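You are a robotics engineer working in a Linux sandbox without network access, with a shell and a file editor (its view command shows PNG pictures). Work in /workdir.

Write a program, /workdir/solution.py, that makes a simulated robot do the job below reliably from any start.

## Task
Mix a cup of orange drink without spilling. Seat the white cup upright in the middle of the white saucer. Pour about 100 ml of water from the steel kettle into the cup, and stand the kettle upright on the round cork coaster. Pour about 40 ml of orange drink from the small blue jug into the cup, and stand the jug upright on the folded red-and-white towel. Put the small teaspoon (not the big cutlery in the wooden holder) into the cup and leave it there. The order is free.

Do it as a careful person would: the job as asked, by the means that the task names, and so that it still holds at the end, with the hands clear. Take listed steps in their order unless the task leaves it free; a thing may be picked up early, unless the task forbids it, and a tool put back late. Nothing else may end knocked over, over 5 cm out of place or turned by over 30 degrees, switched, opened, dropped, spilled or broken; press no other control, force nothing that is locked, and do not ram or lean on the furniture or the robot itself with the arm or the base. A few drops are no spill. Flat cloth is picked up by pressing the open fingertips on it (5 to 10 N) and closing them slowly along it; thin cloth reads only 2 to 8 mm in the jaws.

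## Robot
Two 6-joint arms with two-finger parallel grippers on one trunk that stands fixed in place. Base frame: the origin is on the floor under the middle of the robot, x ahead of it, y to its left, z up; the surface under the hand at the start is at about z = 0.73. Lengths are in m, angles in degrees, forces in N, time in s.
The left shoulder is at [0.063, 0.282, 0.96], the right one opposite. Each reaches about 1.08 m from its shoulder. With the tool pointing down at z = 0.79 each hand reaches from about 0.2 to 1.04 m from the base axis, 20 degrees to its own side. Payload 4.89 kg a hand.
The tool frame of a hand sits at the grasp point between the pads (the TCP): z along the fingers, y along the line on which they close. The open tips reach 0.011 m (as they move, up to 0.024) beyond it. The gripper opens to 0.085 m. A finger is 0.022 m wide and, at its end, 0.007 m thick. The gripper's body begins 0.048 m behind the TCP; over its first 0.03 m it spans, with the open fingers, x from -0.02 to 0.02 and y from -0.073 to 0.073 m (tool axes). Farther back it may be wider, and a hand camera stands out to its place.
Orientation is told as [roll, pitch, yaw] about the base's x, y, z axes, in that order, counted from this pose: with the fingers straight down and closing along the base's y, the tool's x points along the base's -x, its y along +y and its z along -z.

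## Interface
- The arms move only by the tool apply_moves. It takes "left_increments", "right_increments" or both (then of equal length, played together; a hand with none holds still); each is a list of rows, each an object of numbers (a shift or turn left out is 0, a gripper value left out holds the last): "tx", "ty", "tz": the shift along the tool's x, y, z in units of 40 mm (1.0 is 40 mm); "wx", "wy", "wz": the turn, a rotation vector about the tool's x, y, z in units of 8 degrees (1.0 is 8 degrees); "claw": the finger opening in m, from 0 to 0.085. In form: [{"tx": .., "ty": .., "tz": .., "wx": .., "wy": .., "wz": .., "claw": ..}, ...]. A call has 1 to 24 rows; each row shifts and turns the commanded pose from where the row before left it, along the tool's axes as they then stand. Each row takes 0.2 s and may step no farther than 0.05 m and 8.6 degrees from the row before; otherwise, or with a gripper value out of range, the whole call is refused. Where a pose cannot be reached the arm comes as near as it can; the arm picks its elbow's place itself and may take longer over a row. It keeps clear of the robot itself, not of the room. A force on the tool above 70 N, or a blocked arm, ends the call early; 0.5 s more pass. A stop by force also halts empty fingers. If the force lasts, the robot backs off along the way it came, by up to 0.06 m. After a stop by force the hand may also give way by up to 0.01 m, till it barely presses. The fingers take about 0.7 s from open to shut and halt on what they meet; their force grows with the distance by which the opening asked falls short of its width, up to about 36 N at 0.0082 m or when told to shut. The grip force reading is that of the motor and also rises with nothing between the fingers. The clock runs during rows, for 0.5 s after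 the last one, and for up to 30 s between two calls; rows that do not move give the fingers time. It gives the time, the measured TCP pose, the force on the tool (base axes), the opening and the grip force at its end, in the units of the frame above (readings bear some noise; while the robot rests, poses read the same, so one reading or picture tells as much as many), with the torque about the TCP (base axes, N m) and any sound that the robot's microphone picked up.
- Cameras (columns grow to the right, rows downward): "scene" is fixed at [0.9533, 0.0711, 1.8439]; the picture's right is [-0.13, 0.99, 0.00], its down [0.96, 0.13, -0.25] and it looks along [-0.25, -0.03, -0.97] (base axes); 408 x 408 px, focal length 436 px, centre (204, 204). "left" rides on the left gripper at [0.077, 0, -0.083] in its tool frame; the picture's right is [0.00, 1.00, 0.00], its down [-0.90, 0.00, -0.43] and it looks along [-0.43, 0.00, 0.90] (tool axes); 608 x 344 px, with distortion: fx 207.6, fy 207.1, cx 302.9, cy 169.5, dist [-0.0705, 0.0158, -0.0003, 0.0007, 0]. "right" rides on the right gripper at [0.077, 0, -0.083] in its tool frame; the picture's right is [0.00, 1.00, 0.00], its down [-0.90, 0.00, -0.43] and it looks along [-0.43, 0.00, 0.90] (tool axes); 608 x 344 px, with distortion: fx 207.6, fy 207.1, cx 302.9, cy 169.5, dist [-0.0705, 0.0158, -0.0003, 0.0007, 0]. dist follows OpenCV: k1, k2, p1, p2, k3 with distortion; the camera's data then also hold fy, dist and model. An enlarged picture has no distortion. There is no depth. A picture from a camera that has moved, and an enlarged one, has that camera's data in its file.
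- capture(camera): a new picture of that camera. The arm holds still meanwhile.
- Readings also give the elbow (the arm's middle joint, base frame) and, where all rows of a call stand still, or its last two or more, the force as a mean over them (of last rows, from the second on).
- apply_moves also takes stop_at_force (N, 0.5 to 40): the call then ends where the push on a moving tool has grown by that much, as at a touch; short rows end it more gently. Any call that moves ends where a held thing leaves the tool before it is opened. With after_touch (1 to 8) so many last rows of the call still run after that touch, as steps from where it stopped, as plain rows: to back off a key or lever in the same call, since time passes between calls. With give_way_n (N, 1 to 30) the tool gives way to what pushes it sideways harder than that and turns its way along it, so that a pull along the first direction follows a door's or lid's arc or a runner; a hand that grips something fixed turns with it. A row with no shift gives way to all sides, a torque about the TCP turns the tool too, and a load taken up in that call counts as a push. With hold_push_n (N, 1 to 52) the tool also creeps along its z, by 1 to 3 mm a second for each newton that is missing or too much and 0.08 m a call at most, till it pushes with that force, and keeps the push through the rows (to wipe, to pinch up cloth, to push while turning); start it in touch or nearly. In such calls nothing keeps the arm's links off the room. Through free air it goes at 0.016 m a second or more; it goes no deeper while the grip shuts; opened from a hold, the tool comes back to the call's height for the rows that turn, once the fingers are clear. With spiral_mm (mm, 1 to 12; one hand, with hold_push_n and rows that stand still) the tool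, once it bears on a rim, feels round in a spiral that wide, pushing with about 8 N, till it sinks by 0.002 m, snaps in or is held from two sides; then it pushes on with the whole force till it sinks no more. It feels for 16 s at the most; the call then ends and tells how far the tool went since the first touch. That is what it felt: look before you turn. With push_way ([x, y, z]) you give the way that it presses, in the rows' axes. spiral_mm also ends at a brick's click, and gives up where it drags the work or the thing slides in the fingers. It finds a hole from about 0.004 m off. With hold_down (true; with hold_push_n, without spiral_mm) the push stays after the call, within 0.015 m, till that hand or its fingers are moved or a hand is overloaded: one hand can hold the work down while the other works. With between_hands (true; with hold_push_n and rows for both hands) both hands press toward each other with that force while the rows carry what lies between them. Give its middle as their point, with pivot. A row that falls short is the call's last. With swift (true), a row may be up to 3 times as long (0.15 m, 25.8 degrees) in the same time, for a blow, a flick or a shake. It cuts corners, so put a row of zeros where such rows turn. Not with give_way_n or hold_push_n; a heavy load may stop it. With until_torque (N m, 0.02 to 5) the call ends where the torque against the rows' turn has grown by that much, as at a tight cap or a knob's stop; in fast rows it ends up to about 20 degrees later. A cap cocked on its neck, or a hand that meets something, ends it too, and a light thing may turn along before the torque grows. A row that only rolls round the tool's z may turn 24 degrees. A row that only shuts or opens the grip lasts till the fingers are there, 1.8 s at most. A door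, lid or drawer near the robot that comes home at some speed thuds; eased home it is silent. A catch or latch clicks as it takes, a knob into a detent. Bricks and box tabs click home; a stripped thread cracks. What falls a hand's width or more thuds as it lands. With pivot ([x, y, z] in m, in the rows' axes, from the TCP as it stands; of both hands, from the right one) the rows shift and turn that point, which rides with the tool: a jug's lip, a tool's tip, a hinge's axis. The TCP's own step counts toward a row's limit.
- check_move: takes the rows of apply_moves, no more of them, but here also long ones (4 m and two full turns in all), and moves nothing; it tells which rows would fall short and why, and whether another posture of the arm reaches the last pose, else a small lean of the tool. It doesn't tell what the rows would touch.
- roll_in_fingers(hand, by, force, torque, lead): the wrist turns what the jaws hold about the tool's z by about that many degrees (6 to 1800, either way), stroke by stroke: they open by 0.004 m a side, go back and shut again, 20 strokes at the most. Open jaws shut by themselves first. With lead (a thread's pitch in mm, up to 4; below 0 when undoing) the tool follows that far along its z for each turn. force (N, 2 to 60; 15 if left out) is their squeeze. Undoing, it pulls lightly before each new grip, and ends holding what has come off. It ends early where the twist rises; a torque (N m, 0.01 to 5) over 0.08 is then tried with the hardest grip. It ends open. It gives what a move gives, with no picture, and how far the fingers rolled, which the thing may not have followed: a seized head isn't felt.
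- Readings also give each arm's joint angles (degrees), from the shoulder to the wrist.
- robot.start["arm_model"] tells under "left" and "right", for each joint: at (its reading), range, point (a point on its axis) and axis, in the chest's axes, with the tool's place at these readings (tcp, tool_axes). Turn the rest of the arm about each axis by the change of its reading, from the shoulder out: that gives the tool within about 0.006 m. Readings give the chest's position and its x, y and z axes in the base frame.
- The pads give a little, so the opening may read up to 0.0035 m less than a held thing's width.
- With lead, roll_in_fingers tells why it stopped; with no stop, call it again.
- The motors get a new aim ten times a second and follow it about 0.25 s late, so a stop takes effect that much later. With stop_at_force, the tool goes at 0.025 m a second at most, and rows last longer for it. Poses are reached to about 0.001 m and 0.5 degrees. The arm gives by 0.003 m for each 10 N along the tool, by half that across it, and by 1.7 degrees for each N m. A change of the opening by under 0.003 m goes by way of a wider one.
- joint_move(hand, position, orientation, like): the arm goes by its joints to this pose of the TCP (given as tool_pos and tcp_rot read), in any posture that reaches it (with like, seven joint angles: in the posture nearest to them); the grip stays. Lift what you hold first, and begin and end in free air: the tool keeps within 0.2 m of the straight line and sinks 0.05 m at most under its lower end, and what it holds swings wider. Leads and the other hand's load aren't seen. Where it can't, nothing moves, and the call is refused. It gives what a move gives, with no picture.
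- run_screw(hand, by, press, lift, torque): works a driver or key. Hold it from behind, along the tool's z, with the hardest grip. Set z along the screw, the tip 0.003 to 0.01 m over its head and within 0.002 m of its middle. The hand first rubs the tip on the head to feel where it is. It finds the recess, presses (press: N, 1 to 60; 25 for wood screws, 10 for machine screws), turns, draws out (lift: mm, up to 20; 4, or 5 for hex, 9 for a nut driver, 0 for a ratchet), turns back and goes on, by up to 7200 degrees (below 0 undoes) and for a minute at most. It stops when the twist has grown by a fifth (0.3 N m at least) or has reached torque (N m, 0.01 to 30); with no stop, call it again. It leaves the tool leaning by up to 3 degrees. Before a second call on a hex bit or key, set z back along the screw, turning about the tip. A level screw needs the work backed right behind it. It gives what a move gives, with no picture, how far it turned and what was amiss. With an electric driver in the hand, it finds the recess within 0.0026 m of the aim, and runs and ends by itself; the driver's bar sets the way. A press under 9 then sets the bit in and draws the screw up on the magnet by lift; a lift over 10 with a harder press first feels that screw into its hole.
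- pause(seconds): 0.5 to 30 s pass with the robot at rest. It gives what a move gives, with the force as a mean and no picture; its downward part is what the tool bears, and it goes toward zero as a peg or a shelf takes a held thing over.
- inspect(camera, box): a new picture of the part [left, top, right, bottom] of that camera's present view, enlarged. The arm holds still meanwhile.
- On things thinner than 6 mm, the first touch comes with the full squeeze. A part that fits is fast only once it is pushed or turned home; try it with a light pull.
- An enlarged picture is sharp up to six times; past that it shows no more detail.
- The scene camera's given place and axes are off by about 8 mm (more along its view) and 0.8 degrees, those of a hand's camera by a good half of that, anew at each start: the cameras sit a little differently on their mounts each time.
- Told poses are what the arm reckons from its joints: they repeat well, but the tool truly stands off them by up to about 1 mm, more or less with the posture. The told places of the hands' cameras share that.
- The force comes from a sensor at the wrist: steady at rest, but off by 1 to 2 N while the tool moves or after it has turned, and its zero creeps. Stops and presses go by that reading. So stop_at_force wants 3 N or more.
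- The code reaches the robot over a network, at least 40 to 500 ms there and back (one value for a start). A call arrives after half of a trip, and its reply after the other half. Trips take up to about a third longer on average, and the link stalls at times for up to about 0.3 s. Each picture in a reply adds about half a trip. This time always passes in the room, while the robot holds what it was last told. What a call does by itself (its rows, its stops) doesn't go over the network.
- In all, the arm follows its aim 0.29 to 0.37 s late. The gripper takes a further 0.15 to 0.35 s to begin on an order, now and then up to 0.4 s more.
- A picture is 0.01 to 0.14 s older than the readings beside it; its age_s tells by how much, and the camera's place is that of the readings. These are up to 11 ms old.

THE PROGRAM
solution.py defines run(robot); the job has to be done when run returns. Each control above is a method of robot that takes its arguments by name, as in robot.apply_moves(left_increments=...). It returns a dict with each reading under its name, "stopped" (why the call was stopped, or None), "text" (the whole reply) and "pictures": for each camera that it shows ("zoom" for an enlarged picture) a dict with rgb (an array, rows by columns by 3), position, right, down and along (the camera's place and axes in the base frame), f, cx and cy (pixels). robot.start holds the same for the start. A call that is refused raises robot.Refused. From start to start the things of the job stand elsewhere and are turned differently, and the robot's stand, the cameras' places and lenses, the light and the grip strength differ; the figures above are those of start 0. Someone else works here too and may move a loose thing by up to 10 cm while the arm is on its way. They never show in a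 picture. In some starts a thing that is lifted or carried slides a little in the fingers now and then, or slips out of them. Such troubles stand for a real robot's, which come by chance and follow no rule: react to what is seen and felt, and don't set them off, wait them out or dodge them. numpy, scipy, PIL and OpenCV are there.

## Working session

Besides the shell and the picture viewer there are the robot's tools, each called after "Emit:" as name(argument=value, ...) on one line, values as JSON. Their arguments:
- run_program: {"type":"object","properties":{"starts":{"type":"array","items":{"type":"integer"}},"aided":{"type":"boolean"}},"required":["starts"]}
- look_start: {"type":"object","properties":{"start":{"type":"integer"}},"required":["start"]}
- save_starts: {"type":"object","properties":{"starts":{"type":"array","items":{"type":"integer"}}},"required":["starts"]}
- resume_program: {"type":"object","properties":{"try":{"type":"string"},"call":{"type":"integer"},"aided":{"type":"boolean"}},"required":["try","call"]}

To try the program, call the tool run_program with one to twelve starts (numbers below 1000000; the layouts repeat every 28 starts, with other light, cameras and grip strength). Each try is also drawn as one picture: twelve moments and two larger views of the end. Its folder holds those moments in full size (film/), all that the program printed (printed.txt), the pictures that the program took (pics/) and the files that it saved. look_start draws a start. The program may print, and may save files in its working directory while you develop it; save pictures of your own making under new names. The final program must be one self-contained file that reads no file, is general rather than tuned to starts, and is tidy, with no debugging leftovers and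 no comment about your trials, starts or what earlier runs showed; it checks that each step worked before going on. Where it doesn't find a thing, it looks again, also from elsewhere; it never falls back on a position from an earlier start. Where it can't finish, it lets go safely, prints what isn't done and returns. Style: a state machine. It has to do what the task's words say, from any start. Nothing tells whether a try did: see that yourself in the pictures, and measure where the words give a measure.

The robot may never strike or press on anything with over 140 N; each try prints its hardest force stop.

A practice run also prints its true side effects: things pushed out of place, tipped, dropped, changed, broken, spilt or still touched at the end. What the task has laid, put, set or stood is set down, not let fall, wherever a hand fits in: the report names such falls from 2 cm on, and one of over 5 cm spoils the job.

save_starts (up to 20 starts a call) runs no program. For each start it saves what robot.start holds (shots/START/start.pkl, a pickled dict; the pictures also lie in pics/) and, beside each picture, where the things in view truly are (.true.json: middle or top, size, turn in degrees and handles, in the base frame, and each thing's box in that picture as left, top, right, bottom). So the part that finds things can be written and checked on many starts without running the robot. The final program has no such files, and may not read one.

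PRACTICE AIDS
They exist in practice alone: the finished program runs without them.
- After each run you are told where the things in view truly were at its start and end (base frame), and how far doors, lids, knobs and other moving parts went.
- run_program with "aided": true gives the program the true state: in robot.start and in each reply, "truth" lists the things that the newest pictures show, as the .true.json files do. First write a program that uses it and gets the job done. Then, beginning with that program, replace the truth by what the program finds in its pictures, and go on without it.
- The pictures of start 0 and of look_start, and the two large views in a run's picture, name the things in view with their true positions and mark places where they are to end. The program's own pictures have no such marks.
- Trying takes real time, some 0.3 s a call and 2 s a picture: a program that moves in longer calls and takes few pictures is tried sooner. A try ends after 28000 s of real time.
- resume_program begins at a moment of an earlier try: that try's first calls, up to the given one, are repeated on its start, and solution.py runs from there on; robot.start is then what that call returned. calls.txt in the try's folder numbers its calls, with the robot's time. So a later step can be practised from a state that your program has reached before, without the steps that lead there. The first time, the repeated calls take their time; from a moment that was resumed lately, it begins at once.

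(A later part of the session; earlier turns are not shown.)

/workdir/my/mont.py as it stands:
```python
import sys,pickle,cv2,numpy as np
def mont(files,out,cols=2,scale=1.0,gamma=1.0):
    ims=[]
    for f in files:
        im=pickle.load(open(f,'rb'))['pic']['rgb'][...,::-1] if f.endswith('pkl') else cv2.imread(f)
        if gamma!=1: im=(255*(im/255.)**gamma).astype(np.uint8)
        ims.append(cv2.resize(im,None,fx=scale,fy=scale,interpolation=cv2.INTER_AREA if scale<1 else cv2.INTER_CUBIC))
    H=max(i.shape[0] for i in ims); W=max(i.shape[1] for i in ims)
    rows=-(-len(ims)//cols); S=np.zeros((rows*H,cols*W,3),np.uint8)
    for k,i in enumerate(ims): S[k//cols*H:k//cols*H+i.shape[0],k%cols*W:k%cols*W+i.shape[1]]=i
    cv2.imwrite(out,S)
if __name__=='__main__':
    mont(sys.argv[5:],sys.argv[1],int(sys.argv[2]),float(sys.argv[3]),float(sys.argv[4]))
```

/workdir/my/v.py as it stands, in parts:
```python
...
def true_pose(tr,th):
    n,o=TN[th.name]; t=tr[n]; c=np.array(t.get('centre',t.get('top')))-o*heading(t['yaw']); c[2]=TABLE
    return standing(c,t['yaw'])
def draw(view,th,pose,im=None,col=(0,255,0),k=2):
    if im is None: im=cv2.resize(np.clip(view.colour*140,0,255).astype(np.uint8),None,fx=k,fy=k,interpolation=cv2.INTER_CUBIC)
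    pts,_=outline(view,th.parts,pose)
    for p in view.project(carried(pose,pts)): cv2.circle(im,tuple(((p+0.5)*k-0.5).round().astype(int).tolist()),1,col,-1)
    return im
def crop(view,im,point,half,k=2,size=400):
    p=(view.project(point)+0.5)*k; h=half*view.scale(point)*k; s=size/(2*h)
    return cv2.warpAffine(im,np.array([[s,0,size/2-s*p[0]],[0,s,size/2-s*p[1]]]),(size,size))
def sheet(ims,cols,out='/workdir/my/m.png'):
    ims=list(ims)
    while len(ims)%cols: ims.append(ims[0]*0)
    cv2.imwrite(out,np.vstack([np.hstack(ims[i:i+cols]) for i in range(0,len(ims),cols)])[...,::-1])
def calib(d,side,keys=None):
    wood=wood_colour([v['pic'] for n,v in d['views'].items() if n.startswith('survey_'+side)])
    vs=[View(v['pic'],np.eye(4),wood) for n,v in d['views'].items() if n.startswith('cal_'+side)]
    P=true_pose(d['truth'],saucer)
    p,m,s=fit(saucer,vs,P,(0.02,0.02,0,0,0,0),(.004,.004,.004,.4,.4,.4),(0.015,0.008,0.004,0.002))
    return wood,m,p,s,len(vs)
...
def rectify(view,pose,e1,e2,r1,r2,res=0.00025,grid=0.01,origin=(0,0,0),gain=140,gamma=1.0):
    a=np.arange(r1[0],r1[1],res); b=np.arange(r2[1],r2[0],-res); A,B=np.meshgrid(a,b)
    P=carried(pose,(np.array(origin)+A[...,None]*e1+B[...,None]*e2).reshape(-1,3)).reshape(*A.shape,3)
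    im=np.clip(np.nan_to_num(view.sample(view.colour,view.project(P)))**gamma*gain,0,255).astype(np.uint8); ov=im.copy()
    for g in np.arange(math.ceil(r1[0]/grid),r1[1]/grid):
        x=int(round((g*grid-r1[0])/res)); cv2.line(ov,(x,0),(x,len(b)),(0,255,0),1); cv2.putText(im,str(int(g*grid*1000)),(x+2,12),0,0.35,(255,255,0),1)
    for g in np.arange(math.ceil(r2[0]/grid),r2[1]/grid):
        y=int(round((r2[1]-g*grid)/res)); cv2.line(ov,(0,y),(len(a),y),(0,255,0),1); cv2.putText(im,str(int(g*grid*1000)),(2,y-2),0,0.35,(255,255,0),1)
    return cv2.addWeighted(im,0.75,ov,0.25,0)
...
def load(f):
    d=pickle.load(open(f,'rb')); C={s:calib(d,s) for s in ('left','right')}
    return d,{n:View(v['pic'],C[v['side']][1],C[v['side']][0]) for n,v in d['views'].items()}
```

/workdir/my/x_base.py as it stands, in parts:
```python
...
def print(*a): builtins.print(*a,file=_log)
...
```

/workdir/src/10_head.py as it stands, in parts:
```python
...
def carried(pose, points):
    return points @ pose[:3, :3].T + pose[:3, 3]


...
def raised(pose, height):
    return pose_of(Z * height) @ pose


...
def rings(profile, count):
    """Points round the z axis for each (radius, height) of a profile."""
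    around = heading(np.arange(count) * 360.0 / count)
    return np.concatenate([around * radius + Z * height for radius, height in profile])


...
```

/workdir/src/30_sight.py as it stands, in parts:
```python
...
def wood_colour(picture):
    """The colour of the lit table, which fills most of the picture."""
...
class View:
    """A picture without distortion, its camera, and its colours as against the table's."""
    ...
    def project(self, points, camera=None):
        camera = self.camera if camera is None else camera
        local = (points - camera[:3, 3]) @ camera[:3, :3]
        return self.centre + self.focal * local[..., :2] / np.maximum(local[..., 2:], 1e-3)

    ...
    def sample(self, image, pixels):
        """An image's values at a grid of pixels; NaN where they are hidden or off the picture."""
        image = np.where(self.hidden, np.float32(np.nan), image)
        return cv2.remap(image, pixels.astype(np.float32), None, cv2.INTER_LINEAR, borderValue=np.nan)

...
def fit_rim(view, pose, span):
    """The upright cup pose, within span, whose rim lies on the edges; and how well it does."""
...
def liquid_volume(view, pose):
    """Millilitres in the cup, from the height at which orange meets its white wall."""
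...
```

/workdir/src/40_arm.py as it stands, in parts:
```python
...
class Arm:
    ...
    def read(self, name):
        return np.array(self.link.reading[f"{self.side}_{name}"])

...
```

```bash
cd /workdir && cat my/e7.py; echo ------; cat my/e6.py; ls runs/008_start22 runs/007_start22 runs/011_start1 runs/010_start1
```

```text
def run(robot):
    b=B(robot); h='left'
    b.go('right',[0.4,-0.35,1.1],DOWN)
    sp=cup_to_saucer(b,robot,side=90)
    j=T(robot.start,'milk jug'); u=e(j['yaw']); ax=np.array(j['centre'])-0.0198*u; ax[2]=0.73
    def st(tag):
        l=b.last; t=T(l,'milk jug'); print(tag,l['time_s'],'F',l[h+'_ft_force'],'M',l[h+'_moment'],'w',l[h+'_grip_width'],l[h+'_finger_force'],t and (t['tilt'],t['yaw'],t['centre']))
    lean=20
    K=H(ax,rot(Z,j['yaw'])); G=H([0,0,0.075],rot([0,1,0],lean)@frame(-Z,[1,0,0]))
    goH(b,h,K@G@H([0,0,-0.12],np.eye(3)),claw=0.085); b.snap(h,'jpre'); goH(b,h,K@G,step=0.015); st('at'); b.grip(h,0); st('grip')
    goH(b,h,H(Z*0.06,np.eye(3))@K@G,step=0.005); st('lift'); b.snap(h,'jheld')
    L=[-0.0395,0,0.1]; yaw=130
    def P(t,back=0.02):
        z=max(0.04+0.1*math.cos(math.radians(t)),0.064+0.025)
        return vessel_pose(L,sp+e(yaw)*back+Z*z,yaw,t)@G
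    goH(b,h,P(0,0.06),step=0.015,ang=3); st('over')
    eye=sp+e(-120)*0.17+Z*0.25
    b.look('right',eye,sp+Z*0.17,60); b.show('right')
    zoom(b,'right','empty',sp+Z*0.07,0.075)
    for t in (20,30,35,39,42,45,48,51,54,57,60):
        goH(b,h,P(t,max(0.02,0.06-t*0.0012)),step=0.005,ang=1); b.last=robot.pause(seconds=2); st(t)
        if t>=30: zoom(b,'right','p%d'%t,sp+Z*0.07,0.075)
    goH(b,h,P(20,0.04),step=0.01,ang=3); st('back')
    goH(b,h,H([-0.15,0.15,0.05],np.eye(3))@P(0,0.06),step=0.01,ang=3); st('back')
    zoom(b,'right','full',sp+Z*0.05,0.06)
------
def run(robot):
    b=B(robot); h='right'; sp=np.array([0.761,0.147,0.735])
    def st(tag):
        l=b.last; t=T(l,'electric kettle'); K=kettle_true(l); print(tag,l['time_s'],'F',l[h+'_ft_force'],'M',l[h+'_moment'],'w',l[h+'_grip_width'],(t['tilt'],t['yaw']),np.round(math.degrees(math.acos(K[2,2])),1),np.round((K@[-0.08,0,0.187,1])[:3]-sp,3),l.get('sound'))
    b.look('left',sp+[-0.13,0.13,0.24],sp+[0,0,0.16],-45); b.show('left')
    b.snap('left','wide')
    for i in range(14):
        K=kettle_true(b.last); lip=(K@[-0.08,0,0.187,1])[:3]; p,R=b.pose(h)
        want=sp+[0,-0.02,0.115]
        Q=rot([1,0,0],-2 if i else 0)
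        b.go(h,want+Q@(p-lip),Q@R,step=0.004,ang=1); st(i)
        b.snap('left','p%d'%i,[180,20,425,200])
        if i>1: b.last=robot.pause(seconds=2); b.snap('left','q%d'%i,[180,20,425,200])
        if T(b.last,'electric kettle')['tilt']>=71: break
    lip=want; p,R=b.pose(h); Q=rot([1,0,0],10); b.go(h,want+Z*0.02+Q@(p-lip),Q@R,step=0.01,ang=2); st('back')
    b.snap('left','full',[240,40,365,130])
runs/007_start22:
calls.txt
empty.pkl
film
film.png
full.pkl
p40.pkl
p45.pkl
p48.pkl
p51.pkl
p54.pkl
p56.pkl
p58.pkl
p60.pkl
p62.pkl
pics
printed.txt
solution.py

runs/008_start22:
calls.txt
film
film.png
full.pkl
log.txt
p0.pkl
p1.pkl
p2.pkl
p3.pkl
p4.pkl
p5.pkl
p6.pkl
p7.pkl
p8.pkl
pics
printed.txt
q2.pkl
q3.pkl
q4.pkl
q5.pkl
q6.pkl
q7.pkl
q8.pkl
solution.py
wide.pkl

runs/010_start1:
calls.txt
film
film.png
full.pkl
log.txt
p48.pkl
p50.pkl
p52.pkl
p54.pkl
p56.pkl
p58.pkl
p60.pkl
pics
printed.txt
q48.pkl
q50.pkl
q52.pkl
q54.pkl
q56.pkl
q58.pkl
q60.pkl
solution.py

runs/011_start1:
calls.txt
film
film.png
full.pkl
log.txt
p50.pkl
p53.pkl
p56.pkl
p59.pkl
p62.pkl
p65.pkl
pics
printed.txt
q50.pkl
q53.pkl
q56.pkl
q59.pkl
q62.pkl
q65.pkl
s.pkl
solution.py
```

```bash
cd /workdir && python my/mont.py my/m.png 4 0.8 1.0 runs/012_start1/q56.pkl runs/012_start1/q59.pkl runs/012_start1/q62.pkl runs/012_start1/q65.pkl runs/012_start1/full.pkl runs/008_start22/q4.pkl runs/008_start22/q7.pkl runs/008_start22/full.pkl && cat runs/008_start22/log.txt | cut -c1-220; cat my/e5.py | head -60
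```

```text
 t 83.9 [0.7107, 0.1971, 0.9632] [0.4, -40.6, -45.2] F [-0.7, -0.6, -4.2] M [-0.2, -0.33, 0.1] w 0.0299 0.1 q [-2.3, 21.1, 0.0, 110.4, 161.9, 61.7, -39.5]
0 86.9 F [-1.2, 3.5, -12.6] M [-0.15, -0.06, -0.47] w 0.0287 (56, -97.0) 56.1 [ 0.002 -0.021  0.115] None
1 88.5 F [-1.4, 2.6, -13.6] M [-0.07, -0.25, -0.37] w 0.0293 (58, -98.0) 57.7 [ 0.    -0.019  0.116] None
2 90.0 F [-1.1, 3.3, -12.6] M [-0.04, -0.08, -0.46] w 0.0293 (59, -99.0) 59.3 [ 0.002 -0.019  0.116] None
3 94.2 F [-1.2, 3.1, -13.2] M [0.03, -0.15, -0.43] w 0.0293 (61, -101.0) 61.2 [ 0.001 -0.019  0.115] None
4 98.5 F [-0.4, 3.2, -12.7] M [0.12, -0.07, -0.43] w 0.0287 (63, -101.0) 62.8 [-0.001 -0.019  0.116] None
5 102.8 F [-0.7, 3.3, -13.4] M [0.2, -0.2, -0.47] w 0.0287 (65, -102.0) 65.0 [ 0.    -0.019  0.116] None
6 107.2 F [-0.6, 3.2, -13.3] M [0.24, -0.18, -0.43] w 0.0287 (67, -104.0) 67.1 [ 0.001 -0.019  0.115] None
7 111.3 F [-0.4, 3.9, -12.4] M [0.33, -0.09, -0.55] w 0.0287 (69, -105.0) 68.7 [-0.    -0.02   0.116] None
8 115.6 F [-1.1, 3.1, -12.7] M [0.35, -0.18, -0.44] w 0.0287 (71, -108.0) 70.3 [ 0.004 -0.019  0.115] None
back 120.3 F [-1.4, 3.5, -11.6] M [0.07, -0.08, -0.5] w 0.0284 (62, -103.0) 61.5 [ 0.004 -0.023  0.132] None
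def run(robot):
    b=B(robot); h='right'
    sp=cup_to_saucer(b,robot,side=30)
    k=T(robot.start,'electric kettle'); u=e(k['yaw']); ax=np.array(k['centre'])-0.0365*u; ax[2]=0.73
    def st(tag):
        l=b.last; t=T(l,'electric kettle'); print(tag,l['time_s'],'F',l[h+'_ft_force'],'M',l[h+'_moment'],'w',l[h+'_grip_width'],t and (t['tilt'],t['yaw'],t['centre']),l.get('sound'))
    b.look('left',sp+[-0.12,0.10,0.22],sp+[0,0,0.05],-40); b.show('left')
    b.snap('left','empty',[200,110,405,230])
    jmove(b,h,ik(h,[0.7,-0.29,1.1],frame([1,0,0],Z),1))
    K=H(ax,rot(Z,k['yaw'])); G=H([0.147,0.022,0.145],frame([0,1,0],Z))
    goH(b,h,K@G@H([0,0,-0.09],np.eye(3)),claw=0.06); goH(b,h,K@G,step=0.015); b.grip(h,0); st('grip')
    goH(b,h,H(Z*0.06,np.eye(3))@K@G,step=0.005); st('lift')
    L=[-0.08,0,0.187]; yaw=-90
    def P(t,back=0.02):
        z=max(0.035+0.187*math.cos(math.radians(t))+0.007,0.069+0.035)
        return vessel_pose(L,sp+e(yaw)*back+Z*z,yaw,t)@G
    goH(b,h,P(0,0.12),step=0.015,ang=2); st('over')
    for t in (10,20,30,35,40,45,48,51,54,56,58,60,62):
        goH(b,h,P(t,max(0.025,0.12-t*0.003)),step=0.005,ang=1); b.last=robot.pause(seconds=1); st(t)
        if t>=40: b.snap('left','p%d'%t,[150,85,455,255]); print(brief(b.last,'cup'))
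    goH(b,h,P(30,0.03),step=0.01,ang=3); st('back')
    b.snap('left','full',[200,110,405,230])
    print(b.last['text'][-300:]); print(b.last['truth'])
```

View /workdir/my/m.png

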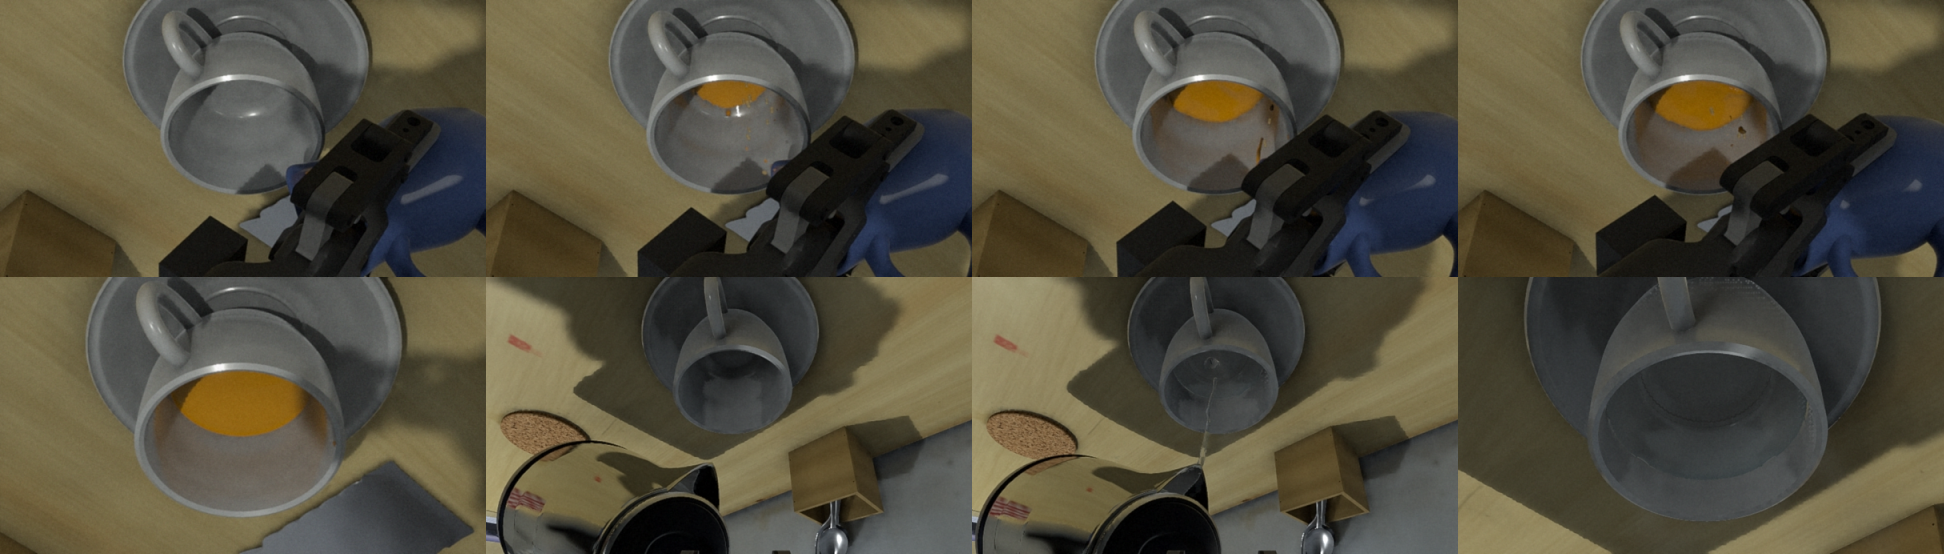

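```bash
cd /workdir && python - <<'E'
import re
s=open('my/v.py').read()
s=s.replace("wood=wood_colour([v['pic'] for n,v in d['views'].items() if n.startswith('survey_'+side)])","wood=wood_colour([v['pic'] for n,v in d['views'].items() if n.startswith('survey_'+side)][0])")
s=s.replace("(.004,.004,.004,.4,.4,.4),(0.015,0.008,0.004,0.002))","ON_MOUNT,spans=(0.015,0.008,0.004,0.002))")
s=s.replace("np.nan_to_num(view.sample(view.colour,view.project(P)))","cv2.remap(view.colour,view.project(P).astype(np.float32),None,cv2.INTER_LINEAR)")
open('my/v.py','w').write(s)
E
cat > my/t_level.py <<'E'
exec(open('/workdir/my/v.py').read())
ims=[]
for n in ['q56','p59','q59','p62','q62','p65','q65','full']:
    d=pickle.load(open(f'runs/012_start1/{n}.pkl','rb'))
    tr={t['name']:t for t in d['truth']}
    if n=='q56': wood=wood_colour(d['pic'])
    v=View(d['pic'],np.eye(4),wood)
    P=raised(true_pose(tr,cup),0.005)
    t=time.time(); Q,s=fit_rim(v,P,0.012); t1=time.time()-t
    t=time.time(); ml=liquid_volume(v,Q)
    print(n,(Q-P)[:3,3]*1000,round(s,2),round(ml,1),round(t1,2),round(time.time()-t,2))
    im=draw(v,cup,Q)
    h=np.interp(ml,np.cumsum(np.pi*np.interp(np.arange(.0055,.06,.0002),Cup.inside[:,1],Cup.inside[:,0])**2)*200,np.arange(.0055,.06,.0002))
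    r=np.interp(h,Cup.inside[:,1],Cup.inside[:,0])
    for p in v.project(carried(Q,rings([(r,h)],60))): cv2.circle(im,tuple(((p+0.5)*2-0.5).round().astype(int).tolist()),1,(255,0,0),-1)
    ims.append(crop(v,im,carried(Q,Z*0.04),0.06))
sheet(ims,4)
E
python my/t_level.py
```

```text
q56 [-0.9 -2.7  0. ] 0.92 0.0 0.02 0.02
p59 [-1.2 -2.4  0. ] 0.88 0.0 0.01 0.01
q59 [-0.6 -3.6  0. ] 0.89 3.3 0.01 0.01
p62 [-0.9 -3.3  0. ] 0.88 6.3 0.01 0.01
q62 [-0.9 -3.3  0. ] 0.88 20.6 0.01 0.01
p65 [-1.5 -3.   0. ] 0.83 23.5 0.01 0.01
q65 [-0.6 -2.7  0. ] 0.84 33.7 0.01 0.02
full [-0.6 -3.   0. ] 0.9 40.2 0.01 0.02
```

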